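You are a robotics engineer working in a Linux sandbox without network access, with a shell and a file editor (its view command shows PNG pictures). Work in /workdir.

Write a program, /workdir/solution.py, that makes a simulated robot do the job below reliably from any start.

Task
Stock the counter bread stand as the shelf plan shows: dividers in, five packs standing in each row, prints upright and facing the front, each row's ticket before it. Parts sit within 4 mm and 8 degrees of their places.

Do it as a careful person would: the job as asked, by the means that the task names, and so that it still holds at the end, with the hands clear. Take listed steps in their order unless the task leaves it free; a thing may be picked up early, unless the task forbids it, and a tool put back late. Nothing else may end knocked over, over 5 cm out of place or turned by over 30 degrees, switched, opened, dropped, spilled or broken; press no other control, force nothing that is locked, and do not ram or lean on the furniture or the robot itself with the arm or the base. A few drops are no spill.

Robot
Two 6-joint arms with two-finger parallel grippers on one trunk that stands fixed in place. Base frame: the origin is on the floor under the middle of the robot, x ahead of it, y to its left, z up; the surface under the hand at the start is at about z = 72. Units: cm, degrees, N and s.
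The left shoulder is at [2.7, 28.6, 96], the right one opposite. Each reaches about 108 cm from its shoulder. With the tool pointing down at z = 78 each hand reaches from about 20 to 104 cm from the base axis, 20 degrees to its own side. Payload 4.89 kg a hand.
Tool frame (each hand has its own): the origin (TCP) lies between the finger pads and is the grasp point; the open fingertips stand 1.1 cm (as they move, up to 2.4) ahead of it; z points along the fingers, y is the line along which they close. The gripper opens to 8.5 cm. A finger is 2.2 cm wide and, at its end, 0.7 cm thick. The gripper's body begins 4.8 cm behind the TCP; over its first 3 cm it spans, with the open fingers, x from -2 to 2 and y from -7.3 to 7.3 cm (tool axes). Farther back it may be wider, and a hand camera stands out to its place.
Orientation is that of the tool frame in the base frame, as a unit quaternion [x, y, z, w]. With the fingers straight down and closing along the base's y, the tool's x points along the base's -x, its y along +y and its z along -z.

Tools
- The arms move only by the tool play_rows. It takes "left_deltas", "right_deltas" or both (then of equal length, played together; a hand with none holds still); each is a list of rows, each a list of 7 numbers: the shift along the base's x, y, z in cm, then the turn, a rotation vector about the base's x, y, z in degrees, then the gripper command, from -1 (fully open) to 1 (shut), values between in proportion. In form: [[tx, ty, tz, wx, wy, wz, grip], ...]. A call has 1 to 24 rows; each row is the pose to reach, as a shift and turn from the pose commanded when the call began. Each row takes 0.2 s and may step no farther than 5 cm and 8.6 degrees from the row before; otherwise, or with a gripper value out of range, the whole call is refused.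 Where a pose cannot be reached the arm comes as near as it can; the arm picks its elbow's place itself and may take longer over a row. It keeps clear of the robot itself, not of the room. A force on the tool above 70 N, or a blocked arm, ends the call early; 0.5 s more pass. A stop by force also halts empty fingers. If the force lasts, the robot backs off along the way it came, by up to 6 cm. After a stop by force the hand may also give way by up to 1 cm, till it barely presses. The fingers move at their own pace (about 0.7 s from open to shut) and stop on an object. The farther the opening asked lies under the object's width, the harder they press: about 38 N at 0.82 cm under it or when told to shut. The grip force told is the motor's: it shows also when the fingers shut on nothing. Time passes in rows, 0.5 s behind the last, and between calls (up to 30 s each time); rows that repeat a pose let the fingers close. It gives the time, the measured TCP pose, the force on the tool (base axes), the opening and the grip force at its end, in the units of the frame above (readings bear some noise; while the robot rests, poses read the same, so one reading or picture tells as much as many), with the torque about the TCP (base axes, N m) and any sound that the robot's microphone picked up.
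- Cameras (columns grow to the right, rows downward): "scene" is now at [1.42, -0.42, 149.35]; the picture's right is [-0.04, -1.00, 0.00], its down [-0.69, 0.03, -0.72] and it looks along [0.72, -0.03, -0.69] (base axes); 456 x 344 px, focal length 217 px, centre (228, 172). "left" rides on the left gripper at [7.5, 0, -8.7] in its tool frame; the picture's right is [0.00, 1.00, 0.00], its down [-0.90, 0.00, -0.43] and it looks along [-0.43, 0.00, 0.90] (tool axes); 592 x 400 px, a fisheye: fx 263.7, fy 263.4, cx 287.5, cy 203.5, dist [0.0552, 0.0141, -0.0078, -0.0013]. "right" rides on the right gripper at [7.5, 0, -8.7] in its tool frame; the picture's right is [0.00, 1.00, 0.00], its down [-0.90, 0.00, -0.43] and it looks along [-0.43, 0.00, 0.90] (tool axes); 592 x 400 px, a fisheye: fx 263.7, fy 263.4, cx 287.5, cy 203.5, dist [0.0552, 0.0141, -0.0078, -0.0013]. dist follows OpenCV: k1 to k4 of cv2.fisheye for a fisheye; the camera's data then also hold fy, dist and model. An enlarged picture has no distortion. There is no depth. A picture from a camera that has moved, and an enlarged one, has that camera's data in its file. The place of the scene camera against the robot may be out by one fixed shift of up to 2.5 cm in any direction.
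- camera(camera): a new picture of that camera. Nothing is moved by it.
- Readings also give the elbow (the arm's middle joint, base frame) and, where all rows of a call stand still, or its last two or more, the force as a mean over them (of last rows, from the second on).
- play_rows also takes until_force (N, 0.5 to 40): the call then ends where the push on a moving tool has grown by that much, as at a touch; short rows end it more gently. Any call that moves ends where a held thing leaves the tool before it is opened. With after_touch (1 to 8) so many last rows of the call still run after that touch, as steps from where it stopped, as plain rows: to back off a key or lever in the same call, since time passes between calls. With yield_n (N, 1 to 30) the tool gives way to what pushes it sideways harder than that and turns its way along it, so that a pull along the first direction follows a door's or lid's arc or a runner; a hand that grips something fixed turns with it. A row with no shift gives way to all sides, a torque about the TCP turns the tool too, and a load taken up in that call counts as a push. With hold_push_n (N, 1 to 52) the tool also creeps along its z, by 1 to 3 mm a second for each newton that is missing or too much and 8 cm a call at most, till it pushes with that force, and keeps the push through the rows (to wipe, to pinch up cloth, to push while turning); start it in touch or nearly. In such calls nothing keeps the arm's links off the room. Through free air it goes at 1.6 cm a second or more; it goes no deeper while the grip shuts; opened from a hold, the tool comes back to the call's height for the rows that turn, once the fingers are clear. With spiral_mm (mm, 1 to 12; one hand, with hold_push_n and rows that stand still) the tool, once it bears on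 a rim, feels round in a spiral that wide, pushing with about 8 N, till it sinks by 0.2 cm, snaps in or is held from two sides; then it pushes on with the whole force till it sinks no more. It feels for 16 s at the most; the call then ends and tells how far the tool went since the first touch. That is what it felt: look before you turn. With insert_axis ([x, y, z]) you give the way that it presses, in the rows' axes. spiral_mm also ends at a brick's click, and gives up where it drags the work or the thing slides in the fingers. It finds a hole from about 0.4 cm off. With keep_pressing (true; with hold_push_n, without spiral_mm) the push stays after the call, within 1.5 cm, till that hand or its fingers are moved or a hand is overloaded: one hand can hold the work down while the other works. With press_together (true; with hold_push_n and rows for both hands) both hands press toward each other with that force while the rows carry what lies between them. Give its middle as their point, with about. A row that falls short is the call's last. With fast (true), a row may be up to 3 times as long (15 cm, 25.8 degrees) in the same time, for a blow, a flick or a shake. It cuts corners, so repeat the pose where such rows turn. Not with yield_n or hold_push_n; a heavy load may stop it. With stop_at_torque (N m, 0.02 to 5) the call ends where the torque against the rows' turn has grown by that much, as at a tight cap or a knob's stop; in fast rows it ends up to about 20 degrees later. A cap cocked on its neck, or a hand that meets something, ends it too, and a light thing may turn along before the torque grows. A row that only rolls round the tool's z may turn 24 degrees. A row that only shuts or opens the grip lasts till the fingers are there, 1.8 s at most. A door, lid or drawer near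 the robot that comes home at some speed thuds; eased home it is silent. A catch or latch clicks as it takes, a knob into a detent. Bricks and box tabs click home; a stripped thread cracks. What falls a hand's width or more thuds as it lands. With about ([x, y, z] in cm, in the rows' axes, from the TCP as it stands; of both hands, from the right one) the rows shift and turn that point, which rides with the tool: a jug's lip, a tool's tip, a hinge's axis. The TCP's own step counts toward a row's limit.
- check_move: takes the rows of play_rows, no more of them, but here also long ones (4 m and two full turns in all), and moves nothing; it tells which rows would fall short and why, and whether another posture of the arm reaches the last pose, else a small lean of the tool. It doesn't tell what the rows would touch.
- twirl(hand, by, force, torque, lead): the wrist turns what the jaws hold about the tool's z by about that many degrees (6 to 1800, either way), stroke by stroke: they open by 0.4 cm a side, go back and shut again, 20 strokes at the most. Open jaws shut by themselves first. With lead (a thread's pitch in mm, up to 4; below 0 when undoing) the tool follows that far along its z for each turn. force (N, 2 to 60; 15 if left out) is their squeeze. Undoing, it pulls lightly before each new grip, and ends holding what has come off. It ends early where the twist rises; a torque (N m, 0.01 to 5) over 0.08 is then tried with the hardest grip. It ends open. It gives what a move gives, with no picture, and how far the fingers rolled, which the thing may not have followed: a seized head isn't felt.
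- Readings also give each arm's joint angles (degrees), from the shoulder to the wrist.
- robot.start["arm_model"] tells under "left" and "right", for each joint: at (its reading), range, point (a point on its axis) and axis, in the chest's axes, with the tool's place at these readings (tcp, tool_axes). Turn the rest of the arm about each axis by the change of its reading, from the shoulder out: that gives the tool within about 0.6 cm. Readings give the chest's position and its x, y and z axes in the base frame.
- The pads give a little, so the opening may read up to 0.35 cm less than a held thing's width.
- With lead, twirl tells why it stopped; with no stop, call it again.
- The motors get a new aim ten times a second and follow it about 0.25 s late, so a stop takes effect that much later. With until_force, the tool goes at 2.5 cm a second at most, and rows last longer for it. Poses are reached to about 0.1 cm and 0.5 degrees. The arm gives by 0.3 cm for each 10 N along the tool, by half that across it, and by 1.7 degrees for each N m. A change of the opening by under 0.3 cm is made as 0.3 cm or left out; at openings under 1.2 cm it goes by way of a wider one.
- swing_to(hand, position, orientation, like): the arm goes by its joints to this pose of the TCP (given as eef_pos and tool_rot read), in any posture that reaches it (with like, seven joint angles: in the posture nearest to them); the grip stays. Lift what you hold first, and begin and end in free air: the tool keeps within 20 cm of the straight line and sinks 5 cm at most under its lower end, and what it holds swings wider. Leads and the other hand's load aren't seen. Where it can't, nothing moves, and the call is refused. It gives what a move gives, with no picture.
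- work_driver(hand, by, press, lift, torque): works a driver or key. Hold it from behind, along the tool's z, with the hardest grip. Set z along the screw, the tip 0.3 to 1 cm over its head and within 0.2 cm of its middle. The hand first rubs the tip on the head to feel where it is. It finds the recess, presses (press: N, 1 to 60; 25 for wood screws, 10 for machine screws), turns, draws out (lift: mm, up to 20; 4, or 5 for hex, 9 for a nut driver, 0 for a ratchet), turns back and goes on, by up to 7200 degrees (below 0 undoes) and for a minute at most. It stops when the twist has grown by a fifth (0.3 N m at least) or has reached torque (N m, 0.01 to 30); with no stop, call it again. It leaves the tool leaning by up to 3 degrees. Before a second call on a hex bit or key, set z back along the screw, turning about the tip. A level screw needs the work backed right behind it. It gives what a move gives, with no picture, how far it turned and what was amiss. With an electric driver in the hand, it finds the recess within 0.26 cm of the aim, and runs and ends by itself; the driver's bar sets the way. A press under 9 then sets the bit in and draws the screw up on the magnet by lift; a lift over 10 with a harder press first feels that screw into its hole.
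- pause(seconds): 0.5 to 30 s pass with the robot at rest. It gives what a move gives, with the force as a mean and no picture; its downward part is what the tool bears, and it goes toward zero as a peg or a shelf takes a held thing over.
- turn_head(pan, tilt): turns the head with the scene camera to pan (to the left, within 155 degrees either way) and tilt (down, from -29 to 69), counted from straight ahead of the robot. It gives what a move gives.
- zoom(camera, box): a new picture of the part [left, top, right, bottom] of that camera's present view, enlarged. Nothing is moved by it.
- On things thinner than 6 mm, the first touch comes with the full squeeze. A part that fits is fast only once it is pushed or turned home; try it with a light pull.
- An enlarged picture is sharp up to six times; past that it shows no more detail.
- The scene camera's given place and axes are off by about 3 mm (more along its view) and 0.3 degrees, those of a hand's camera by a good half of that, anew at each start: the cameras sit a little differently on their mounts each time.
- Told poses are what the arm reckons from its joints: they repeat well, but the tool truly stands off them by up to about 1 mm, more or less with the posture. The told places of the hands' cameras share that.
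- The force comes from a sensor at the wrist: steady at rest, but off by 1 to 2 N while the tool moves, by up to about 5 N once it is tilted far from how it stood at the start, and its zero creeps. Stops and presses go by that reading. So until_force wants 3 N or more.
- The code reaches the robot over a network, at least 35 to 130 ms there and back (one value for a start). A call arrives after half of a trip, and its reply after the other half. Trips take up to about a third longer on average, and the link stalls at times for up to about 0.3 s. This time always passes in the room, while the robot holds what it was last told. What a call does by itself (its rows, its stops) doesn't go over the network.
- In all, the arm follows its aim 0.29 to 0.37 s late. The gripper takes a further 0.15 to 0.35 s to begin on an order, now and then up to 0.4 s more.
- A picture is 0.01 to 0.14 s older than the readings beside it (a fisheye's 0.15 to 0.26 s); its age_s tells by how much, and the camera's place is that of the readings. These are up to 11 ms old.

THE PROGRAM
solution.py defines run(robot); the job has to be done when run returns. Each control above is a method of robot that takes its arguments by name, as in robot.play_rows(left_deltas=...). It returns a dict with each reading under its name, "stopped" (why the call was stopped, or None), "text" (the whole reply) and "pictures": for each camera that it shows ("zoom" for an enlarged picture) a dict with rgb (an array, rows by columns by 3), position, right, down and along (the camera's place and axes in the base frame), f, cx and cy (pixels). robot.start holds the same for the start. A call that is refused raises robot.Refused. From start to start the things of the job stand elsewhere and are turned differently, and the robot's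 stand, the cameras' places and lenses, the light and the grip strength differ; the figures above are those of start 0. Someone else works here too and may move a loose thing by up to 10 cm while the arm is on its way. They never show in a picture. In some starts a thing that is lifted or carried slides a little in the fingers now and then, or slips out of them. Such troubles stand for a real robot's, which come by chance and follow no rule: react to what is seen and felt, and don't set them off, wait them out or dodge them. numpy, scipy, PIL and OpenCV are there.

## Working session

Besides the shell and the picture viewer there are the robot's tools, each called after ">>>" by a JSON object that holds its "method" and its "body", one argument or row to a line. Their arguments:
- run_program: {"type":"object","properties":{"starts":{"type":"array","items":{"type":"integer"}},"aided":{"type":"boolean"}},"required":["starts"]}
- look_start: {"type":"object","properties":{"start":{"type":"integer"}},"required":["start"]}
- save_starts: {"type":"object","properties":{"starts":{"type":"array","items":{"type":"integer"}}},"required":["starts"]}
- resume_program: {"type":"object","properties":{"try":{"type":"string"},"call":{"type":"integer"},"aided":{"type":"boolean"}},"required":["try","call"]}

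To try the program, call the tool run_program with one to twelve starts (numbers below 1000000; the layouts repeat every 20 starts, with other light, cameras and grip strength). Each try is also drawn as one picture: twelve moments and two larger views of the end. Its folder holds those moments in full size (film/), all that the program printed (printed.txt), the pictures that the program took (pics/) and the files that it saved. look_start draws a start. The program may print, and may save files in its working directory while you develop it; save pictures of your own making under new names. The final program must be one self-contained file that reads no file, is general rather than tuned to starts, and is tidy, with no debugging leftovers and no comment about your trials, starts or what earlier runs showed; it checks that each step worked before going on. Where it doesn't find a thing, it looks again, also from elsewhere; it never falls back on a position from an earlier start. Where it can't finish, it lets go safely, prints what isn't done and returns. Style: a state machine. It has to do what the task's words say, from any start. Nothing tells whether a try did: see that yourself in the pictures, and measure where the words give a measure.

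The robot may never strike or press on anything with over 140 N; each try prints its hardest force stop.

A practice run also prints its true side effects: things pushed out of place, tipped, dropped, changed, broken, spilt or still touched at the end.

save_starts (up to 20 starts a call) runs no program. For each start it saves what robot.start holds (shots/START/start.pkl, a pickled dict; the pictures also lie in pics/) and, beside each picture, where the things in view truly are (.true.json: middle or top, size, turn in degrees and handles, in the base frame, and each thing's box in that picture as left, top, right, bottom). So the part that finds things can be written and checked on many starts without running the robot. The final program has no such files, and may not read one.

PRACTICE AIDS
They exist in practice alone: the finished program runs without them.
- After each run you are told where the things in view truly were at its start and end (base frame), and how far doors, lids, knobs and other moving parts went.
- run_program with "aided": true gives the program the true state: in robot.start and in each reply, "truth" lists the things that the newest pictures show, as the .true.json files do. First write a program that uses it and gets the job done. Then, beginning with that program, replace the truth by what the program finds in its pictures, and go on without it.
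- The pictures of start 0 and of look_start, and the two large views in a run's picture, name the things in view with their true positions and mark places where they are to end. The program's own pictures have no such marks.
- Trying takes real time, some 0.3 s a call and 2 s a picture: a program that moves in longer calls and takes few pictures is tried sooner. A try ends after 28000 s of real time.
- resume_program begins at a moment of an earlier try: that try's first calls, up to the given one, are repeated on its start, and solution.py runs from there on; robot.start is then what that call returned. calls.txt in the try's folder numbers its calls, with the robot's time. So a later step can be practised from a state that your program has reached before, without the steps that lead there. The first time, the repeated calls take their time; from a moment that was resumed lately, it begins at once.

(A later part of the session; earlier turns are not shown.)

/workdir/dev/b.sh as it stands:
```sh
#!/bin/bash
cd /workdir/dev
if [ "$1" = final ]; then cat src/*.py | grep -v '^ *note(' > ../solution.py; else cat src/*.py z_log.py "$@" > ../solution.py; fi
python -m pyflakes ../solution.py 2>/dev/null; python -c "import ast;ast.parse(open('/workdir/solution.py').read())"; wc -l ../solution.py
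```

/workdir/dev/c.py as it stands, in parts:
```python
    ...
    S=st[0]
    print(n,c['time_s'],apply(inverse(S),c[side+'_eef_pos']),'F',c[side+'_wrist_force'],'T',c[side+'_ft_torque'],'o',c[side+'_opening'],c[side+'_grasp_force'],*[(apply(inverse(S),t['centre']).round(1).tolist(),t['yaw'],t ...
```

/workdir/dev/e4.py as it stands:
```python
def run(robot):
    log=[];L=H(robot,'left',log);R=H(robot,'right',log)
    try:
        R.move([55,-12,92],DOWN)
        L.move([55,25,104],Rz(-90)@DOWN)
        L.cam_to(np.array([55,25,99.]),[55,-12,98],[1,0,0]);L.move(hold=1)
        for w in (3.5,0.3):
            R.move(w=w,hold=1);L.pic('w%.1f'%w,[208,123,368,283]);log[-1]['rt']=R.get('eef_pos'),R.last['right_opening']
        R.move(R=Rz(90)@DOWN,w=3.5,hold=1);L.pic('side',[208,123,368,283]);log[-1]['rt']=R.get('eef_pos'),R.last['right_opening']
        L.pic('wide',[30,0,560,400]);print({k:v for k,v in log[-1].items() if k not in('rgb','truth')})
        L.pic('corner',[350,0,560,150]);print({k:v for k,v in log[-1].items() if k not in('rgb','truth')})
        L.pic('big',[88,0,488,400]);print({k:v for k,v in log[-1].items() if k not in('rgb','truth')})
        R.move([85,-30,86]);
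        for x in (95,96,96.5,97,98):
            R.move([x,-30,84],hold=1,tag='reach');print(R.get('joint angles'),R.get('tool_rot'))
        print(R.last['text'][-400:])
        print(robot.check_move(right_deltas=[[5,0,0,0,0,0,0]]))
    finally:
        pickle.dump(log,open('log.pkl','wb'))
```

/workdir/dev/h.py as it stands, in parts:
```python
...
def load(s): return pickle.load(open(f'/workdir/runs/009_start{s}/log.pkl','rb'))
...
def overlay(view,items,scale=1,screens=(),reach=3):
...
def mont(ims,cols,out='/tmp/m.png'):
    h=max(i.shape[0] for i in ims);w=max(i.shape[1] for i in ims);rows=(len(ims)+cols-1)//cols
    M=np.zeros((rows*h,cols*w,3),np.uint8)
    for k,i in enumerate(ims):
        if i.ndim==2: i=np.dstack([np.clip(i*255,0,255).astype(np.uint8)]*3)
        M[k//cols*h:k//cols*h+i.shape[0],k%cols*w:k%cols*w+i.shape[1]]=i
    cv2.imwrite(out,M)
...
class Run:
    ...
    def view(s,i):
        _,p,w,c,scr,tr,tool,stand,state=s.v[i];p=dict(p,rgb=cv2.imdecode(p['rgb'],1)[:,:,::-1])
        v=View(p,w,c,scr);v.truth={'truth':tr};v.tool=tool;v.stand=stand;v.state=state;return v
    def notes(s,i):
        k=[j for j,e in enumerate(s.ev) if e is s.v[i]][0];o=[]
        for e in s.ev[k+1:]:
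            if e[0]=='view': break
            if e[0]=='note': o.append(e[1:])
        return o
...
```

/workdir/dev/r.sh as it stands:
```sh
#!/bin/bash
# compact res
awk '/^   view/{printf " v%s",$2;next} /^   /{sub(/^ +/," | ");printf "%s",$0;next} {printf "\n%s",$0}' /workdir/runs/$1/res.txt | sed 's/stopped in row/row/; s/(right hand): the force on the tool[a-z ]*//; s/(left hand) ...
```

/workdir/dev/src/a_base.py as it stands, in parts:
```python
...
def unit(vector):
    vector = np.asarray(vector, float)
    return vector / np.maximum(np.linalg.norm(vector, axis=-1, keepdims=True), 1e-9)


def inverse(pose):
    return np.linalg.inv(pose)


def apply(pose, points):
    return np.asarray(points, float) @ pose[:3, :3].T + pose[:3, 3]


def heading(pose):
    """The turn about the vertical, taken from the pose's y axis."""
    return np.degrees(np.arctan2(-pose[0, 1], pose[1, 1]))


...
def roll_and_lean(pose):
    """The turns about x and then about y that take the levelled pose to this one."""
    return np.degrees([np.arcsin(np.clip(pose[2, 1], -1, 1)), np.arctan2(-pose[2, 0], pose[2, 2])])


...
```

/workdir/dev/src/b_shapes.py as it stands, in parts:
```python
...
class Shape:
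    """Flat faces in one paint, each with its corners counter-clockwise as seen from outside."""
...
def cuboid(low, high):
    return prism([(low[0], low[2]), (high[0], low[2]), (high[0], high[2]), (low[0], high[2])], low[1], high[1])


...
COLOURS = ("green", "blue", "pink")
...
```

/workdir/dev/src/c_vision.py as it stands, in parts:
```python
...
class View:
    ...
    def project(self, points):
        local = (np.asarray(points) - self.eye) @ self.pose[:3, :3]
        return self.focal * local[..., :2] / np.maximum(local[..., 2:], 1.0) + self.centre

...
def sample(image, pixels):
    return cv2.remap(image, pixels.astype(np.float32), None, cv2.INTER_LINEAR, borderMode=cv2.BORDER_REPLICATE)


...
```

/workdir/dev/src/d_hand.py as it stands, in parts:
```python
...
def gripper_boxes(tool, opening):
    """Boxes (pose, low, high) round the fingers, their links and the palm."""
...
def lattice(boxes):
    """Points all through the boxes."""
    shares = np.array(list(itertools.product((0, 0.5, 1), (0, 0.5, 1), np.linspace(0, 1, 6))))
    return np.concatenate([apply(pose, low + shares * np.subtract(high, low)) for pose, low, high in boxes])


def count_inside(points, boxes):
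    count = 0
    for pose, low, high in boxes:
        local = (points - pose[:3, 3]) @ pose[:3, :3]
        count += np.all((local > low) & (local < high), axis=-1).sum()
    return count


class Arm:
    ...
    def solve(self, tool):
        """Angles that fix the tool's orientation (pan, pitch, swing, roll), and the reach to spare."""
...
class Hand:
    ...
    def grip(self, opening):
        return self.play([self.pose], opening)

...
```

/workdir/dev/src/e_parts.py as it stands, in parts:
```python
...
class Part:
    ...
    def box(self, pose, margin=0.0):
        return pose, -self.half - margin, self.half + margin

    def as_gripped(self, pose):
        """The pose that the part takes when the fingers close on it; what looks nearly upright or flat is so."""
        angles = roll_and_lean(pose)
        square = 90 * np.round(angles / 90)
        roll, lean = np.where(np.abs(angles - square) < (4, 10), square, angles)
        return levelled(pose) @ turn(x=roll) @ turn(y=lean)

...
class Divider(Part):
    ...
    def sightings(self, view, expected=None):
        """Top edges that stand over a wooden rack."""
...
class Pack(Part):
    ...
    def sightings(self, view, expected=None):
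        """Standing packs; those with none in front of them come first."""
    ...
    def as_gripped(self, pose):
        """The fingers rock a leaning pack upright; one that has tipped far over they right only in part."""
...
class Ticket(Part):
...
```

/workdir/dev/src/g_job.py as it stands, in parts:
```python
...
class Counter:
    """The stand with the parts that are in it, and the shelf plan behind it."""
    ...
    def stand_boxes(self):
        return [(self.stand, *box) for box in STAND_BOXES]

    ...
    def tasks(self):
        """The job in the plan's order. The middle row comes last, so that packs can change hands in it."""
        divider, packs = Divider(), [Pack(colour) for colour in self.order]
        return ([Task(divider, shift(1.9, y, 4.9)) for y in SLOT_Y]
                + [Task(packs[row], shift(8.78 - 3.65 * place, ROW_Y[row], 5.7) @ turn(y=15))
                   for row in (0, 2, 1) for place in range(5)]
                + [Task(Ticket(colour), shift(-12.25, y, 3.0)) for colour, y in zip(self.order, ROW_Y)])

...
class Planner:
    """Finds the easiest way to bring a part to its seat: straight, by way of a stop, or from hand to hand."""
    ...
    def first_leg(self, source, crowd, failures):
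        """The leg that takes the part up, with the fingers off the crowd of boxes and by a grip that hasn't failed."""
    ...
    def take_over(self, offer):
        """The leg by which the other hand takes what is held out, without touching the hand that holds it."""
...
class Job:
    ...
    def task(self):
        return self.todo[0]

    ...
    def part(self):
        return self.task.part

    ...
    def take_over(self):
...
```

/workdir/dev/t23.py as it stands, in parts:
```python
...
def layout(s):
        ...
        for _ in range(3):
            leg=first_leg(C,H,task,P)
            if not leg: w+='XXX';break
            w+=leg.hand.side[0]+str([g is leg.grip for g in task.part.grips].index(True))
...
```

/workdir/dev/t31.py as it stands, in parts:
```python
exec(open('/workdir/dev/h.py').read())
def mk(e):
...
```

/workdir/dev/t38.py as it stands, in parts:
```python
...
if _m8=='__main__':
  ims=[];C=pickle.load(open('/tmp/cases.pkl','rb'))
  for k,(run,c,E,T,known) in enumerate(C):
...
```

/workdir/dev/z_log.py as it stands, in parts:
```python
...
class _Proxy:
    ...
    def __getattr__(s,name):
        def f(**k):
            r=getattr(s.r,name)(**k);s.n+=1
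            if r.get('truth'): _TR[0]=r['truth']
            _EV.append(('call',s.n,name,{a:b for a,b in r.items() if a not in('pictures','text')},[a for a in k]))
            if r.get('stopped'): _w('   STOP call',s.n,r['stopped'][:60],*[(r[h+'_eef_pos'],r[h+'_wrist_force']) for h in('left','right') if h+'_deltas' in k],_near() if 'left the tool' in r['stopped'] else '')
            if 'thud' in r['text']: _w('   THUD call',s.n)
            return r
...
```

```bash
cd /workdir/dev && sed -i 's/leg=first_leg(C,H,task,P)/leg=Planner(C,H,task).first_leg(P,[],collections.Counter())/; s/if not leg: w/if not leg.hand: w/' t23.py && cat > t44.py <<'E'
_m4=__name__;__name__='x'
exec(open('t23.py').read())
for k,(run,c,E,T,known) in enumerate(pickle.load(open('/tmp/cases.pkl','rb'))):
    s=int(run.split('start')[1])%20;C,H,src=layout(s);tasks=C.tasks();C.placed=tasks[:2];task=[t for t in tasks if t.part.name==c+' pack'][0];part=task.part
    t0=time.time();P=Planner(C,H,task);crowd=[part.box(p,-.1) for p in known]+C.stand_boxes();leg=P.first_leg(T,crowd,collections.Counter())
    o=''
    if leg.hand:
        G=part.grips+part.edge_grips;o=f'{leg.hand.side} g{G.index(leg.grip)} touch {count_inside(lattice(gripper_boxes(part.as_gripped(T)@leg.grip.pose,leg.grip.ajar)),crowd)}'
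        if leg.in_the_air:
            t=P.take_over(leg);o+=f' meet {heading(leg.seat):.0f}/{roll_and_lean(leg.seat)[0]:.0f} {leg.hand.arm.solve(leg.seat@leg.grip.pose)[0].round()} taker g{G.index(t.grip)} {t.seat[:2,3]}'
    print(k,s,c,T[:3,3].round(),roll_and_lean(T).round(),'cost %.1f'%leg.cost,o,'%.1fs'%(time.time()-t0))
E
python t44.py; python t23.py 0 1 3 4 18 5
```

```text
0 10 green [ 63. -44.  76.] [ -2. -29.] cost 1.1 right g0 touch 0 0.5s
1 10 pink [66. -1. 77.] [ 19. -77.] cost 11.1 left g37 touch 2 meet 105/-20 [  10. -100.   45.   78.] taker g4 [  8.78 -12.6 ] 2.9s
2 10 blue [71. -4. 79.] [-36. -65.] cost 12.4 right g16 touch 59 1.1s
3 11 green [ 66. -17.  76.] [ -4. -88.] cost 11.7 right g37 touch 5 meet -150/-20 [ 10. -99.  52. -66.] taker g4 [ 8.78 12.6 ] 2.6s
4 11 pink [69.  6. 76.] [-2. 90.] cost 11.1 left g25 touch 0 meet -30/-20 [ 10. -99.  52. -66.] taker g4 [  8.78 -12.6 ] 3.0s
5 11 blue [64. 40. 76.] [ -0. -24.] cost 1.1 left g0 touch 0 0.2s
6 13 green [ 70. -27.  76.] [  2. -87.] cost 10.9 right g37 touch 0 meet -150/-20 [ 10. -99.  52. -66.] taker g4 [ 8.78 12.6 ] 2.2s
7 13 pink [59. 34. 76.] [-13. -28.] cost 2.3 right g4 touch 0 0.2s
8 13 blue [63. 38. 78.] [-2. -2.] cost 3.7 left g0 touch 26 0.2s
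9 16 green [ 62. -29.  76.] [ 0. -0.] cost 1.6 left g1 touch 0 0.2s
10 16 pink [62. 12. 75.] [-15. -76.] cost 10.9 left g32 touch 0 meet 150/20 [ 10. -99.  52. 114.] taker g3 [  8.78 -12.6 ] 1.7s
11 16 blue [79. 34. 78.] [ -4. -13.] cost 3.6 left g3 touch 15 0.2s
12 18 green [ 67. -35.  76.] [  3. -86.] cost 11.8 right g32 touch 0 meet -90/20 [   6. -106.   26.  -95.] taker g3 [ 8.78 12.6 ] 2.1s
13 18 pink [72. 20. 76.] [-16. -30.] cost 1.7 right g0 touch 0 0.2s
14 18 blue [83. 38. 76.] [-0. -1.] cost 2.4 left g3 touch 3 0.2s
15 19 green [ 73. -22.  76.] [ -4. -88.] cost 11.2 right g37 touch 1 meet -150/-20 [ 10. -99.  52. -66.] taker g4 [ 8.78 12.6 ] 2.7s
16 19 pink [ 72. -10.  76.] [ -3. -88.] cost 11.3 left g37 touch 0 meet 105/-20 [  10. -100.   45.   78.] taker g4 [  8.78 -12.6 ] 3.5s
17 19 blue [67. 21. 76.] [  2. -57.] cost 2.1 right g0 touch 0 0.2s
18 3 green [ 77. -25.  76.] [-0. -1.] cost 9.1 right g2 touch 1 0.5s
19 3 pink [82. -1. 77.] [ 10. -70.] cost inf right g0 touch 76 1.1s
20 4 green [64.  4. 78.] [-0. -1.] cost 2.9 left g8 touch 0 0.6s
21 4 pink [62. 21. 74.] [ -4. -88.] cost 12.5 left g32 touch 0 meet 150/20 [ 10. -99.  52. 114.] taker g13 [  8.78 -12.6 ] 3.4s
22 4 blue [77.  3. 77.] [  1. -47.] cost 2.3 left g2 touch 0 0.4s
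0 r0 r0 r4 r2 r0 r0 r0 r4 r8 l3 l0 l0 l3 l0 l0 l0 l0 r2 r5>r0 r4 4.9s
1 r1 r0 l3 r8 r4 r2 r0 r2 r8 l0>r0 l3 l1 r8 l3 l1 l0 l0 r2 r13 r4 3.6s
3 r1 r0 r2>l16 r2>l14 r2>l14 r2>l14 r2>l14 l9 l9 l9 l9 l9 l9 l9 l9 l9 l9 r2>l7 r5>l6 r4 4.8s
4 r0 r0 r14 r14 r16 r0>l10 r0>l10 l0 l0 l2 l4 l9 l2 l2 l4 l9 l9 r0>l0 r2 r0 3.9s
18 r0 r0 r2 r0 r0 r0 r0 r4 l0>r0 l7 l3 l1 l3 l1 l0 l0 l0 r0 r0 r0 3.7s
5 r0 r0 r0 r0 r0 r0 r0 r0 r0 r0 l3 l1 r0 l0 l0 l0 l0 r0 r2 r0 3.6s
```

```bash
cd /workdir/dev && cat > x6.py <<'E'
SEED=1
WHEN=lambda r:[13,15,17,19]
AT=lambda r,L:r.uniform(8,16)
_tasks=Counter.tasks
Counter.tasks=lambda s:[t for i,t in enumerate(_tasks(s)) if i in(0,1,2,3,12,13,17,18,19)]
E
./b.sh x_drop.py x6.py
```

```text
1757 ../solution.py
```

>>> {"method": "run_program", "body": {
  "starts": [11,13,19,5],
  "aided": true
}}

```text
start 11: the program ran to its end; ended at 911 s after 380 calls; force stops 0; side effects: none; picture: runs/027_start11/film.png
truly, at the start (base frame, cm): counter bread stand middle [70.8, -4.8, 76.0], turned -91.0 degrees; row divider middle [63.6, -45.7, 75.3], turned -85.0 degrees; row divider middle [63.9, -49.3, 75.3], turned -85.0 degrees; fresh soft roll pack middle [58.1, -34.0, 75.7], turned -90.0 degrees; fresh soft roll pack middle [63.3, -34.0, 75.7], turned -90.0 degrees; fresh soft roll pack middle [68.5, -34.0, 75.7], turned -90.0 degrees; fresh soft roll pack middle [73.7, -34.0, 75.7], turned -90.0 degrees; fresh soft roll pack middle [78.8, -33.9, 75.7], turned -91.0 degrees; soft roll ticket middle [89.3, -40.8, 75.0], turned -93.0 degrees; fresh milk roll pack middle [59.9, 38.4, 75.7], turned -73.0 degrees; fresh milk roll pack middle [64.9, 39.9, 75.7], turned -74.0 degrees; fresh milk roll pack middle [69.8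, 41.4, 75.7], turned -73.0 degrees; fresh milk roll pack middle [74.8, 42.9, 75.7], turned -73.0 degrees; fresh milk roll pack middle [79.7, 44.4, 75.7], turned -74.0 degrees; milk roll ticket middle [90.1, -25.6, 75.0], turned -93.0 degrees; fresh bean roll pack middle [63.5, 26.4, 75.7], turned -73.0 degrees
truly, at the end (base frame, cm): counter bread stand middle [70.8, -4.8, 76.0], turned -91.0 degrees; row divider middle [72.9, 1.5, 76.9], turned -91.0 degrees; row divider middle [72.5, -11.1, 76.9], turned -91.0 degrees; fresh soft roll pack middle [79.8, 7.7, 77.7], turned -91.0 degrees; fresh soft roll pack middle [63.7, -34.2, 75.6], turned -91.0 degrees; fresh soft roll pack middle [68.8, -34.1, 75.7], turned -91.0 degrees; fresh soft roll pack middle [74.1, -34.1, 75.6], turned -91.0 degrees; fresh soft roll pack middle [79.0, -34.1, 75.7], turned -90.0 degrees; soft roll ticket middle [86.2, -41.1, 74.2], turned -88.0 degrees; fresh milk roll pack middle [79.6, -5.1, 77.7], turned -92.0 degrees; fresh milk roll pack middle [76.0, -4.8, 77.7], turned -91.0 degrees; fresh milk roll pack middle [69.7, 41.4, 75.7], turned -73.0 degrees; fresh milk roll pack middle [74.7, 42.9, 75.7], turned -73.0 degrees; fresh milk roll pack middle [79.6, 44.4, 75.7], turned -74.0 degrees; milk roll ticket middle [58.6, -4.4, 75.0], turned -91.0 degrees; fresh bean roll pack middle [62.7, 26.1, 75.7], turned -72.0 degrees
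Trouble: the step 'approach' does not succeed.
Trouble: no hand can bring the green ticket to its place.
Trouble: no hand can bring the pink ticket to its place.
Not done: green pack, green ticket, pink ticket.

start 13: the program ran to its end; ended at 955 s after 397 calls; force stops 0; side effects: none; picture: runs/027_start13/film.png
truly, at the start (base frame, cm): counter bread stand middle [73.4, 1.8, 76.0], turned -87.0 degrees; row divider middle [64.5, -39.7, 75.3], turned -93.0 degrees; row divider middle [64.3, -43.3, 75.3], turned -93.0 degrees; fresh soft roll pack middle [54.2, -29.6, 75.7], turned -86.0 degrees; fresh soft roll pack middle [59.4, -29.2, 75.7], turned -86.0 degrees; fresh soft roll pack middle [64.6, -28.8, 75.7], turned -86.0 degrees; fresh soft roll pack middle [69.8, -28.4, 75.7], turned -86.0 degrees; fresh soft roll pack middle [74.9, -28.0, 75.7], turned -86.0 degrees; soft roll ticket middle [83.7, -45.2, 75.0], turned -98.0 degrees; fresh milk roll pack middle [61.1, 46.8, 75.7], turned -94.0 degrees; fresh milk roll pack middle [66.3, 46.5, 75.7], turned -94.0 degrees; fresh milk roll pack middle [71.5, 46.1, 75.7], turned -94.0 degrees; fresh milk roll pack middle [76.7, 45.8, 75.7], turned -94.0 degrees; fresh milk roll pack middle [81.8, 45.5, 75.7], turned -94.0 degrees; milk roll ticket middle [85.8, -30.1, 75.0], turned -98.0 degrees; fresh bean roll pack middle [60.4, 34.3, 75.7], turned -94.0 degrees
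truly, at the end (base frame, cm): counter bread stand middle [73.4, 1.8, 76.0], turned -87.0 degrees; row divider middle [74.9, 8.2, 76.9], turned -87.0 degrees; row divider middle [75.6, -4.3, 76.9], turned -87.0 degrees; fresh soft roll pack middle [81.3, 14.9, 77.7], turned -87.0 degrees; fresh soft roll pack middle [77.7, 14.6, 77.7], turned -85.0 degrees; fresh soft roll pack middle [64.4, -28.8, 75.7], turned -86.0 degrees; fresh soft roll pack middle [69.6, -28.4, 75.6], turned -86.0 degrees; fresh soft roll pack middle [74.6, -28.0, 75.7], turned -86.0 degrees; soft roll ticket middle [60.4, 13.6, 75.0], turned 94.0 degrees; fresh milk roll pack middle [61.4, 46.8, 75.6], turned -95.0 degrees; fresh milk roll pack middle [66.6, 46.5, 75.6], turned -95.0 degrees; fresh milk roll pack middle [71.6, 46.2, 75.7], turned -94.0 degrees; fresh milk roll pack middle [76.9, 45.9, 75.6], turned -94.0 degrees; fresh milk roll pack middle [81.9, 45.5, 75.7], turned -94.0 degrees; milk roll ticket middle [61.2, 1.1, 75.0], turned -87.0 degrees; fresh bean roll pack middle [60.5, 34.2, 75.7], turned -93.0 degrees
Trouble: the step 'approach' does not succeed.
Not done: blue pack, blue pack.

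start 19: the program ran to its end; ended at 641 s after 285 calls; force stops 0; side effects: none; picture: runs/027_start19/film.png
truly, at the start (base frame, cm): counter bread stand middle [73.7, -8.9, 76.0], turned -87.0 degrees; row divider middle [75.4, -52.1, 75.3], turned -117.0 degrees; row divider middle [73.7, -55.3, 75.3], turned -117.0 degrees; fresh soft roll pack middle [64.9, -38.3, 75.7], turned -86.0 degrees; fresh soft roll pack middle [70.0, -38.0, 75.7], turned -86.0 degrees; fresh soft roll pack middle [75.2, -37.6, 75.7], turned -86.0 degrees; fresh soft roll pack middle [80.4, -37.2, 75.7], turned -86.0 degrees; fresh soft roll pack middle [85.5, -36.8, 75.7], turned -87.0 degrees; soft roll ticket middle [95.5, -50.6, 75.0], turned -103.0 degrees; fresh milk roll pack middle [67.8, 33.7, 75.7], turned -88.0 degrees; fresh milk roll pack middle [73.0, 34.0, 75.7], turned -88.0 degrees; fresh milk roll pack middle [78.2, 34.2, 75.7], turned -88.0 degrees; fresh milk roll pack middle [83.4, 34.5, 75.7], turned -88.0 degrees; fresh milk roll pack middle [88.5, 34.7, 75.7], turned -88.0 degrees; milk roll ticket middle [99.0, -35.8, 75.0], turned -103.0 degrees; fresh bean roll pack middle [68.4, 21.2, 75.7], turned -88.0 degrees
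truly, at the end (base frame, cm): counter bread stand middle [73.7, -8.9, 76.0], turned -87.0 degrees; row divider middle [75.2, -2.5, 76.9], turned -88.0 degrees; row divider middle [75.8, -15.2, 76.9], turned -87.0 degrees; fresh soft roll pack middle [81.8, 4.1, 77.7], turned -88.0 degrees; fresh soft roll pack middle [78.2, 3.8, 77.7], turned -87.0 degrees; fresh soft roll pack middle [75.1, -37.6, 75.7], turned -87.0 degrees; fresh soft roll pack middle [80.3, -37.2, 75.7], turned -87.0 degrees; fresh soft roll pack middle [85.3, -36.9, 75.7], turned -87.0 degrees; soft roll ticket middle [60.9, 3.1, 75.0], turned -87.0 degrees; fresh milk roll pack middle [60.6, 36.0, 75.3], turned 105.0 degrees; fresh milk roll pack middle [82.3, -8.6, 77.7], turned -87.0 degrees; fresh milk roll pack middle [78.7, -8.7, 77.7], turned -86.0 degrees; fresh milk roll pack middle [83.0, 34.5, 75.7], turned -88.0 degrees; fresh milk roll pack middle [88.1, 34.8, 75.7], turned -88.0 degrees; milk roll ticket middle [61.4, -9.5, 75.0], turned -88.0 degrees; fresh bean roll pack middle [67.5, 21.1, 75.7], turned -87.0 degrees
Trouble: no hand can bring the pink ticket to its place.
Not done: pink ticket.

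start 5: the program ran to its end; ended at 1480 s after 588 calls; force stops 0; side effects: roll carton tipped; roll carton on the floor; row soft roll on the floor; row soft roll on the floor; row soft roll on the floor; row soft roll on the floor; picture: runs/027_start5/film.png
truly, at the start (base frame, cm): counter bread stand middle [69.8, -16.0, 76.0], turned -89.0 degrees; row divider middle [68.3, -59.9, 75.3], turned -97.0 degrees; row divider middle [67.8, -63.5, 75.3], turned -97.0 degrees; fresh soft roll pack middle [57.2, -45.5, 75.7], turned -89.0 degrees; fresh soft roll pack middle [62.4, -45.4, 75.7], turned -89.0 degrees; fresh soft roll pack middle [67.6, -45.3, 75.7], turned -89.0 degrees; fresh soft roll pack middle [72.8, -45.2, 75.7], turned -89.0 degrees; fresh soft roll pack middle [77.9, -45.1, 75.7], turned -90.0 degrees; soft roll ticket middle [91.4, -56.3, 75.0], turned -117.0 degrees; fresh milk roll pack middle [58.0, 25.9, 75.7], turned -67.0 degrees; fresh milk roll pack middle [62.8, 28.0, 75.7], turned -67.0 degrees; fresh milk roll pack middle [67.6, 30.0, 75.7], turned -67.0 degrees; fresh milk roll pack middle [72.4, 32.1, 75.7], turned -67.0 degrees; fresh milk roll pack middle [77.1, 34.1, 75.7], turned -68.0 degrees; milk roll ticket middle [98.3, -42.8, 75.0], turned -117.0 degrees; fresh bean roll pack middle [62.9, 14.4, 75.7], turned -67.0 degrees
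truly, at the end (base frame, cm): counter bread stand middle [69.8, -16.0, 76.0], turned -89.0 degrees; row divider middle [71.6, -9.6, 76.9], turned -89.0 degrees; row divider middle [71.8, -22.3, 76.9], turned -89.0 degrees; fresh soft roll pack middle [72.0, -3.3, 76.2], turned -12.0 degrees; fresh soft roll pack middle [24.8, -41.2, 1.8], turned -83.0 degrees; fresh soft roll pack middle [26.3, 4.5, 1.7], turned 103.0 degrees; fresh soft roll pack middle [21.2, -23.1, 1.7], turned 76.0 degrees; fresh soft roll pack middle [23.9, 79.5, 1.7], turned -94.0 degrees; soft roll ticket middle [57.4, -3.5, 75.0], turned 91.0 degrees; fresh milk roll pack middle [-17.0, -59.5, 1.7], turned -3.0 degrees; fresh milk roll pack middle [78.4, -16.0, 77.7], turned -89.0 degrees; fresh milk roll pack middle [74.8, -16.0, 77.7], turned -88.0 degrees; fresh milk roll pack middle [72.0, 32.0, 75.6], turned -67.0 degrees; fresh milk roll pack middle [76.6, 34.1, 75.7], turned -67.0 degrees; milk roll ticket middle [57.5, -16.2, 75.0], turned -89.0 degrees; fresh bean roll pack middle [62.7, 14.5, 75.6], turned -67.0 degrees
Trouble: a green pack is not to be found.
Not done: green pack, green pack.
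```

```bash
cd /workdir/dev && cat > e.sh <<'E'
#!/bin/bash
# episodes from lost to tick_off, compact
./r.sh $1 | awk -v N=${2:-14} '/^lost/&&!on{on=1;n=0;print "--"} /^(tick_off|give_up)/{if(on)print $1;on=0} on&&n++<N&&!/^(judge|enter|release|lost|choose)/{print}' | sed -E 's/^([a-z_]+) (divider|[a-z]+ [a-z]+) [0-9]+ call ([0-9]+) t [0-9.]+/\1@\3/; s/\| stand [0-9.]+ \[[^]]*\]//; s/part (divider|[a-z]+ [a-z]+)/\1/; s/roll,lean/rl/; s/truetilt/tt/; s/STOP call/STOP/g; s/([0-9]\.[0-9])[0-9]/\1/g; s/  */ /g' | cut -c1-${3:-200}
E
chmod +x e.sh; ./e.sh 027_start11 16; echo; ./e.sh 027_start5 16
```

```text
--
trace@88 v17 v18 v19 | green pack 84.9 at [-12.9 -28.3 4.1] rl [ -2.5 -82.9] yaw 4.2 err [ 0.1 0. -0.0] dyaw 0.7 tt 168
approach@94 | leg right 37 13.9 [ 68. 0. 102.]
grasp@96 | seize 0 6.8 10.9 [1.1 0.5 2.3]
carry@111
check_offer@114 v20 v21 v22 | green pack 44.2 at [-3.3 5.3 29.5] rl [-21. 16.6] yaw -146.4 err [-0.1 -0.2 -0.4] dyaw 2.0 tt 77
carry@120
check_offer@123 v23 v24 v25 | green pack 42.3 at [-2.9 4.6 30.2] rl [-14.4 -3.6] yaw -148.2 err [-0.0 -0.1 -0.2] dyaw 0.2 tt 93
take_over@129 | seize 0 3.5 3.7 [0.3 0.6 1.2]
carry@136
align@139 v26 | green pack 0.5 at [ 8.0 2.2 14.6] rl [ 0.4 -5.7] yaw 0.4 err [ 0.1 0.0 -0.2] dyaw -1.0 tt 93
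insert@141 | in [-0.6 0.0 -0.1] [ 0.4 -0.3 0.2] TRUE [ 7.4 12.6 5.7 ] y1 t94 h[74.3, 81.2]
verify@145 v27 | green pack 0.8 at [ 7.6 12.6 5.7 ] rl [ 0.4 -2.6] yaw 0.1 err [ 0.1 0.2 -0. ] dyaw -1.1 tt 91
tick_off
--
trace@265 v60 v61 v62 | blue pack 47.8 at [-5.8 32.1 6.4] rl [-14.2 5.8] yaw 15.8 err [ 0.0 0.0 -0.2] dyaw -0.3 tt 83
approach@271 | leg left 0 1.0 [8.7 0. 5.7 ]
grasp@273 | STOP 275 row 10 ([65.5, 28.0, 80.9], [-0.3, 0.6, 1.3]) | seize 0.7 3.3 4.9 [0.4 0.8 0.3]
carry@277
align@279 v63 | blue pack 0.5 at [ 7.8 -0.9 14.3] rl [-0.2 -0.6] yaw 1.0 err [ 0.0 0.1 -0.2] dyaw -1.4 tt 89
insert@281 | in [-0.7 0. -0.1] [0.2 0.2 1.7] TRUE [ 7.6 -0.1 5.7 ] y1 t95 h[74.2, 81.2]
verify@285 v64 | blue pack 0.7 at [ 7.7 -0.0 5.6] rl [ 0.1 -1.9] yaw 1.4 err [ 0.0 0.1 -0.0] dyaw -0.1 tt 91
lean@286 v65 | blue pack 0.7 at [ 8.5 -0.0 5.6] rl [ 0.4 15.2] yaw 1.2 err [-0.0 0.1 -0.0] dyaw -0.2 tt 76
tick_off
--
trace@324 v72 v73 v74 | green ticket 9.6 at [ 8.2 -26.2 4.2] rl [ 40.6 -95.1] yaw -74.3 
approach@330
give_up
--
trace@356 v81 v82 v83 | pink ticket 11.1 at [ 11.4 -22.6 2.6] rl [ 2.6 -132.9] yaw -120.2 
approach@362 | leg right 26 12.5 [ 68. 0. 102.]
grasp@364 | STOP 366 row 6 ([81.6, -27.4, 78.2], [0.0, -0.5, 1.8]) 
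trace@367 v84 v85 v86 | pink ticket 19.2 at [ 11.4 -22.2 1.9] rl [-31.2 -86.4] yaw -21.3 
approach@373
give_up

--
trace@93 v17 v18 v19 | green pack 55.8 at [-19.4 -24.6 1.8] rl [ -2.5 -87. ] yaw 1.0 err [0.1 0.0 0.1] dyaw -0.3 tt 176
approach@99 | leg right 37 11.3 [ 68. 0. 102.]
grasp@101 | STOP 103 row 8 ([50.6, -38.9, 75.9], [-1.3, 0.0, 0.8]) 
trace@104 v20 v21 v22 | green pack 79.4 at [-19.3 -24.5 1.7] rl [ -3.5 -92.3] yaw 0.8 err [0.1 0.0 0.0] dyaw -0.5 tt 176
approach@110 | leg right 41 11.4 [ 68. 0. 102.]
grasp@111 | STOP 113 row 8 ([50.7, -38.9, 76.0], [-0.6, -0.4, 0.0]) 
trace@114 v23 v24 v25 | green pack 79.9 at [-19.3 -24.5 1.7] rl [ -3.4 -91.8] yaw 0.7 err [0.1 0.0 0.0] dyaw -0.6 tt 176
approach@121 | leg right 32 11.6 [ 68. 0. 102.]
grasp@123 | seize 0 6.7 9.7 [-1.4 0.1 0.5]
carry@138 | THUD call 141
trace@141 v26 v27 v28 | green pack 21.9 at [ 1.9 11.6 4.6] rl [-4.4 45.3] yaw 79.6 err [-0.9 -0.0 0.4] dyaw 1.3 tt 1
give_up
--
trace@350 v109 v110 v111 | blue pack 38.0 at [-1.6 46.3 3.9] rl [ 0.5 10.1] yaw 19.8 err [0.3 0.2 0.2] dyaw -2.5 tt 75
approach@357 | leg left 1 4.5 [8.7 0. 5.7 ]
grasp@359 | STOP 361 row 8 ([67.2, 30.5, 79.7], [1.2, 2.1, 1.4]) 
trace@362 v112 v113 v114 | blue pack 61.5 at [ 7.6 50. 3.5] rl [-3.4 16.2] yaw 22.9 err [ 0.0 -0.0 -0.1] dyaw 0.6 tt 74
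approach@368 | leg left 3 1.7 [8.7 0. 5.7 ]
grasp@370 | STOP 372 row 5 ([76.0, 34.4, 80.7], [0.3, 2.8, 2.4]) 
trace@373 v115 v116 v117 | blue pack 62.4 at [ 3.0 48.0 3.7] rl [-4. 28.7] yaw 23.2 err [ 0.0 -0.0 0.1] dyaw 0.9 tt 63
approach@379 | leg left 5 2.6 [8.7 0. 5.7 ]
grasp@381 | STOP 383 row 3 ([74.1, 33.9, 81.9], [-2.1, 2.4, 1.9]) 
trace@384 v118 v119 v120 | blue pack 70.5 at [ 3.0 48.0 3.7] rl [-4.6 27.1] yaw 22.8 err [ 0.0 -0.0 0.1] dyaw 0.5 tt 63
approach@390
tick_off
--
trace@446 v131 v132 v133 | green ticket 39.3 at [ 15.3 -36.1 0.0] rl [ 0. -87.3] yaw 146.5 err [-0.0 -0.0 -0.1] dyaw 0.0 tt 90
approach@452 | leg right 25 9.4 [ 68. 0. 102.]
grasp@453 | STOP 455 row 11 ([85.4, -51.9, 73.7], [-1.4, 0.2, 1.4]) | seize 0.6 5.6 19.2 [-2.2 0.6 3.6]
carry@457
check_offer@459 v134 v135 v136 | green ticket 18.5 at [-1.6 15.9 30.1] rl [-0.1 1.1] yaw -135.0 err [-0.0 0.0 0.2] dyaw 0.6 tt 180
take_over@465 | seize 0 0.4 21.0 [-1.4 0. 1.1]
carry@472
align@475 v137 | green ticket 0.7 at [-12.2 -1.1 14.1] rl [ 0.4 -0.3] yaw -0.4 err [-0.0 -0.1 -0.1] dyaw 0.3 tt 180
insert@477 | STOP 478 row 3 ([57.2, -3.5, 80.8], [-2.3, 1.3, 1.8]) | in [-0.1 0.0 2.9 ] [-2.3 1.3 1.8] TRUE [-12.4 12.6 6.1 ] y-179 t179 h[75.8, 80.3]
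back_out@478
carry@479 | THUD call 481
align@481 v138 | green ticket 0.8 at [-12.2 -1.2 14.3] rl [ 0. -0.2] yaw -0.3 err [ 0. -0.0 -0.1] dyaw -0.6 tt 179
tick_off
--
trace@514 v146 v147 v148 | pink ticket 47.8 at [ 17.2 -30.1 0.0] rl [ -0.9 -86.1] yaw 155.6 
approach@520 | leg right 25 9.5 [ 68. 0. 102.]
grasp@521 | STOP 523 row 10 ([87.4, -45.9, 73.7], [-0.9, 0.7, 0.7]) | seize 0.6 5.6 18.9 [-1.6 0.8 2.7]
carry@525
check_offer@527 v149 v150 v151 | pink ticket 18.1 at [-1.6 16.0 29.9] rl [ -0. -178.6] yaw 46.2 
carry@533
check_offer@537 v152 v153 v154 | pink ticket 17.4 at [-1.6 16.1 30.0] rl [ -0.5 -175.5] yaw 47.7 
carry@543
check_offer@547 v155 v156 v157 | pink ticket 21.3 at [-1.6 16.1 30.0] rl [ 0. -179.6] yaw 48.4 
carry@553
check_offer@556 v158 v159 v160 | pink ticket 19.8 at [-1.6 16.1 29.9] rl [ -0.3 -176.1] yaw 48.5 
take_over@562 | seize 0 0.4 21.4 [-1.2 1.3 1.3]
carry@570
align@573 v161 | pink ticket 0.8 at [-12.2 -3.8 14.4] rl [ 0. -0.1] yaw -0.0 
tick_off
```

```bash
cd /workdir/dev && cat > w.py <<'E'
# crops round located parts: w.py size run:idx ...
exec(open('/workdir/dev/h.py').read())
ims=[];S=int(sys.argv[1]);O=int(os.environ.get('O',260));RS={}
for a in sys.argv[2:]:
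    if ':' in a: r,a=a.split(':');R=RS.get(r) or RS.setdefault(r,Run(r))
    i=int(a);v=R.view(i);n=[x[1] for k in range(i,min(i+3,len(R.v))) for x in R.notes(k) if x[0]=='part'];it=[];c=v.centre
    if n:
        w=n[0][0].split();P=Divider() if w[0]=='divider' else {'pack':Pack,'ticket':Ticket}[w[1]](w[0]);c=v.project(n[0][2][:3,3])
        if not os.environ.get('RAW'): it=[(Shape('dark',cuboid(-P.half,P.half)),n[0][2])]
    im=cv2.resize(cv2.getRectSubPix(overlay(v,it,reach=1),(S,S),tuple(map(float,c))),(O,O),interpolation=cv2.INTER_AREA if S>O else cv2.INTER_CUBIC)
    cv2.putText(im,f'{r[9:]}:{i}',(3,14),0,.5,(255,0,255),1);ims.append(im)
mont(ims,min(len(ims),int(os.environ.get('C',4))))
E
RAW=1 python w.py 200 027_start5:23 24 134 136 149 151 131 146 027_start11:72 74 81 83
```

```text
(no output)
```

View /tmp/m.png

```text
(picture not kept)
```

```bash
cd /workdir/dev && ./e.sh 027_start13 13 150; echo; ./e.sh 027_start19 13 150
```

```text
--
trace@89 v17 v18 v19 | green pack 59.6 at [ -0.1 -29.8 3.7] rl [-6.3 16.2] yaw 2.0 err [ 0.1 -0.0 0.0] dyaw 1.3 tt 74
approach@96 | leg right 4 1.8 [ 8.7 12.6 5.7 ]
grasp@98 | STOP 100 row 6 ([74.3, -28.5, 80.5], [0.5, -1.1, -0.2]) 
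trace@101 v20 v21 v22 | green pack 54.1 at [ -0.3 -29.7 3.7] rl [-3. 18.8] yaw 0.9 err [0.0 0.0 0.0] dyaw 0.2 tt 74
approach@107 | leg right 6 2.2 [ 8.7 12.6 5.7 ]
grasp@109 | STOP 111 row 6 ([74.1, -28.9, 80.8], [0.4, -1.2, -1.1]) 
trace@112 v23 v24 v25 | green pack 54.3 at [ -5.4 -29.8 3.4] rl [-2.2 28.9] yaw 0.7 err [-0.0 0.0 -0.1] dyaw 0.0 tt 63
approach@118 | leg right 8 2.9 [ 8.7 12.6 5.7 ]
grasp@120 | STOP 122 row 3 ([72.0, -29.3, 81.5], [-1.1, -0.5, -0.6]) 
tick_off
--
trace@191 v40 v41 v42 | blue pack 53.1 at [-9.3 45.6 3.7] rl [-5.7 25.8] yaw -6.8 err [0.0 0.0 0.1] dyaw 0.7 tt 63
approach@197 | leg left 0 7.3 [8.7 0. 5.7 ]
grasp@199 | STOP 201 row 3 ([63.4, 46.8, 81.5], [-0.8, -0.1, -0.6]) 
trace@202 v43 v44 v45 | blue pack 75.3 at [10.7 43.3 3.9] rl [-0.7 60.3] yaw -12.3 err [-0.2 0.1 0.2] dyaw -4.9 tt 74
approach@208 | leg left 4 3.0 [8.7 0. 5.7 ]
approach@210 | leg left 12 4.5 [8.7 0. 5.7 ]
approach@211
approach@211 | leg left 0 0.4 [8.7 0. 5.7 ]
aim@212 v46 | blue pack 1.0 at [-9.4 45.7 3.7] rl [-0.1 27.6] yaw -8.2 err [-0. 0.1 0.1] dyaw -0.8 tt 63
approach@213 | leg left 0 1.1 [8.7 0. 5.7 ]
give_up
--
trace@272 v64 v65 v66 | green ticket 40.0 at [ 3.4 -44.1 -0.0] rl [ 2.4 -88.1] yaw 169.1 err [-0.0 -0. -0.2] dyaw -1.5 tt 90
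approach@278 | leg right 25 9.1 [ 68. 0. 102.]
grasp@279 | STOP 281 row 10 ([79.6, -41.9, 73.6], [0.3, -1.1, 1.1]) | seize 0.6 5.6 20.5 [0.7 0.5 2.3]
carry@283
check_offer@285 v67 v68 v69 | green ticket 20.8 at [-5.5 -1.4 30.3] rl [2.5 0.2] yaw -137.5 err [-0.1 -0.0 0.3] dyaw 1.0 tt 179
take_over@291 | seize 0 0.4 32.2 [-0.6 -0.3 -0.1]
carry@298
align@301 v70 | green ticket 0.8 at [-12.2 -1.2 14.3] rl [ 0.2 -0.5] yaw -0.2 err [ 0.1 0.0 -0.0] dyaw -0.5 tt 179
insert@303 | STOP 304 row 21 ([60.4, 13.6, 77.6], [0.1, 0.4, 0.9]) | in [ 0.0 -0.0 -0.0] [0.1 0.4 0.9] TRUE [-12.2 12.6 3.1 ] y-179 t179 h[72.8, 77.3]
tick_off
--
trace@334 v78 v79 v80 | pink ticket 38.2 at [ 4.2 -37.2 -0.1] rl [ -1.7 -89.9] yaw -14.3 
approach@340 | leg right 24 10.1 [ 68. 0. 102.]
grasp@341 | STOP 343 row 11 ([79.8, -35.0, 73.6], [0.2, -0.5, 0.8]) | seize 0.7 5.6 17.5 [ 0.9 -0.5 1.3]
carry@345
check_offer@348 v81 v82 v83 | pink ticket 20.7 at [-5.5 -1.4 30.1] rl [ -0.2 -176.9] yaw 41.4 
carry@354
check_offer@358 v84 v85 v86 | pink ticket 21.7 at [-5.5 -1.4 30.3] rl [ -0. -178.1] yaw 41.9 
carry@364
check_offer@367 v87 v88 v89 | pink ticket 17.4 at [-5.4 -1.6 30.4] rl [-19.1 -1. ] yaw -138.2 
take_over@373 | seize 0 0.4 31.8 [-0.8 -1. 0.1]
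carry@381
tick_off

--
trace@92 v18 v19 v20 | green pack 73.2 at [-11.2 -28.6 4.0] rl [ -1.7 -36.8] yaw 2.9 err [ 0.2 0.0 -0.0] dyaw 1.4 tt 123
approach@98 | leg right 0 1.4 [ 8.7 12.6 5.7 ]
grasp@100 | STOP 103 row 1 (right hand): the held thing left the tool; ([62.9, -38.2, 77.8], [-0.4, -1.1, 0.8]) TRUE [-11.1 -28.7 4. ] y2 t115 h[71.8,
carry@105
align@107 v21 | green pack 0.6 at [ 8.0 -1.1 14.0] rl [-0.9 4.2] yaw -0.0 err [ 0.0 -0.1 -0.3] dyaw -0.4 tt 86
insert@109 | in [-0.6 -0.0 -0.1] [0. 0.2 0.6] TRUE [ 7.3 12.5 5.8 ] y0 t97 h[74.1, 81.5]
verify@113 v22 | green pack 0.7 at [ 7.6 12.6 5.7 ] rl [ 0.1 -1.1] yaw -0.6 err [-0.0 0.0 -0. ] dyaw -0.8 tt 91
lean@114 v23 | green pack 0.8 at [ 8.6 12.6 5.7 ] rl [ 0.3 17.7] yaw -0.7 err [-0.1 -0.0 0. ] dyaw 0.1 tt 73
tick_off
--
trace@168 v30 v31 v32 | blue pack 45.7 at [16.6 43.2 3.2 ] rl [-6.6 43.2] yaw 3.5 err [-0.0 0.2 -0.5 ] dyaw 4.1 tt 74
approach@174
approach@174 | leg left 1 1.1 [8.7 0. 5.7 ]
aim@176 v33 | blue pack 1.0 at [ 1.0 43.0 3.8] rl [ 0.1 16.2] yaw -0.7 err [-0.0 0.0 0.1] dyaw -0.1 tt 75
grasp@177 | seize 0 3.4 3.9 [0.7 0.6 2.6]
carry@180
align@182 v34 | blue pack 0.5 at [ 7.8 -2.9 14.2] rl [0. 0.3] yaw 0.7 err [0.0 0.0 0.0] dyaw -1.9 tt 88
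insert@184 | in [-0.6 -0.0 -0.0] [-0.3 0.8 3.9] TRUE [ 7.5 -0.1 5.7 ] y1 t95 h[74.2, 81.2]
verify@188 v35 | blue pack 0.7 at [ 7.6 -0.0 5.7 ] rl [ 0. -0.5] yaw 1.6 err [ 0.0 0.0 -0. ] dyaw -0.0 tt 91
tick_off
--
trace@226 v43 v44 v45 | green ticket 24.1 at [ 18. -39.5 2.3] rl [-0.9 -0.7] yaw -15.8 err [0.0 0.0 0.1] dyaw -1.4 tt 0
approach@232 | leg right 0 0.5 [-12.2 12.6 3. ]
grasp@234 | seize 0 0.4 33.4 [0.2 1.1 1. ]
carry@237
align@239 v46 | green ticket 0.9 at [-12.1 -1.1 14.1] rl [ 0. -0.5] yaw -0.4 err [-0.0 -0.0 -0.1] dyaw 0.3 tt 0
insert@241 | STOP 242 row 23 ([60.8, 3.0, 77.8], [-0.5, 0.2, 0.7]) | in [ 0.0 -0. -0.0] [-0.5 0.2 0.7] TRUE [-12.2 12.5 3. ] y0 t1 h[72.8, 77.2]
verify@244 v47 | green ticket 0.5 at [-12.2 12.6 3.0] rl [0.1 1.6] yaw -0.3 err [-0.0 -0.0 0.0] dyaw -0.5 tt 1
tick_off
--
trace@272 v54 v55 v56 | pink ticket 15.7 at [ 15.3 -30.4 0.2] rl [ 18. -49.] yaw 9.1 
approach@278
give_up
```

```bash
cd /workdir/dev && cat > t45.py <<'E'
exec(open('h.py').read())
ims=[]
def rect(v,P):
    g=np.array([[(-.2,y,z) for y in np.linspace(3.2,-3.2,160)] for z in np.linspace(2.6,-2.6,130)])
    return np.clip(sample(v.colour,v.project(apply(P,g)))*200,0,255).astype(np.uint8)[:,:,::-1].copy()
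for r in ('027_start5','027_start13','027_start19'):
    R=Run(r)
    for i,e in enumerate(R.v):
        n=[x[1] for x in R.notes(i) if x[0]=='part' and 'ticket' in x[1][0]]
        if n and e[8] in('check_offer','aim'):
            P=n[0][2];V=[R.view(k) for k in((i-2,i-1,i) if e[8]!='aim' else (i,))];v=min(V,key=lambda v:unit(apply(inverse(P),v.eye))[0])
            if unit(apply(inverse(P),v.eye))[0]<-.3: ims.append(rect(v,P));cv2.putText(ims[-1],f'{r[9:]}:{i}',(3,10),0,.4,(255,255,255),1)
R=Run('027_start19');
for i in (54,55,56):
    v=R.view(i);ims.append(cv2.getRectSubPix(overlay(v,[]),(160,130),tuple(map(float,v.project(R.notes(56)[0][1][2][:3,3])))))
for i,e in enumerate(R.v):
    if e[8]=='find' and i>38:
        v=R.view(i)
        for c in COLOURS:
            for P in Ticket(c).sightings(v): ims.append(rect(v,P))
mont(ims,6)
for r in ('027_start5','027_start11','025_start36'):
    R=Run(r);st=None;o=[]
    for j,e in enumerate(R.ev):
        if e[0]=='call' and 'left_wrist_force' in e[3]:
            F=np.array([e[3][s+'_wrist_force']+e[3][s+'_ft_torque'] for s in('left','right')])
            if st=='carry' and F0 is not None: k=int('right_deltas' in e[4]);o.append('%.1f/%.2f'%((F-F0)[k,2],np.linalg.norm((F-F0)[k,3:])));F0=None
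        if e[0]=='state':
            st=e[1]
            if st=='grasp': F0=F
    print(r,*o)
E
python t45.py
```

```text
027_start5 -0.8/0.17 -1.1/0.04 -0.1/0.06 -2.2/0.17 -0.4/0.10 -0.5/0.06 -0.1/0.15 -1.5/0.11 -1.1/0.11 -0.7/0.10 0.1/0.07 -0.3/0.05
027_start11 -0.8/0.04 -0.8/0.14 -1.6/0.07 -0.7/0.07 -1.4/0.06 -1.0/0.02 -0.7/0.09 -0.1/0.03 0.0/0.08 0.4/0.09
025_start36 -0.9/0.07 -1.7/0.16 -0.5/0.06 -1.1/0.07 0.0/0.06 -0.3/0.16 -0.7/0.12 -1.0/0.04 -0.4/0.11 -0.7/0.08 -0.1/0.08 -0.3/0.02 -0.1/0.04 -0.8/0.03 -0.6/0.11 -0.6/0.06 -0.4/0.06 -0.8/0.10 -1.7/0.09 -1.1/0.12
```

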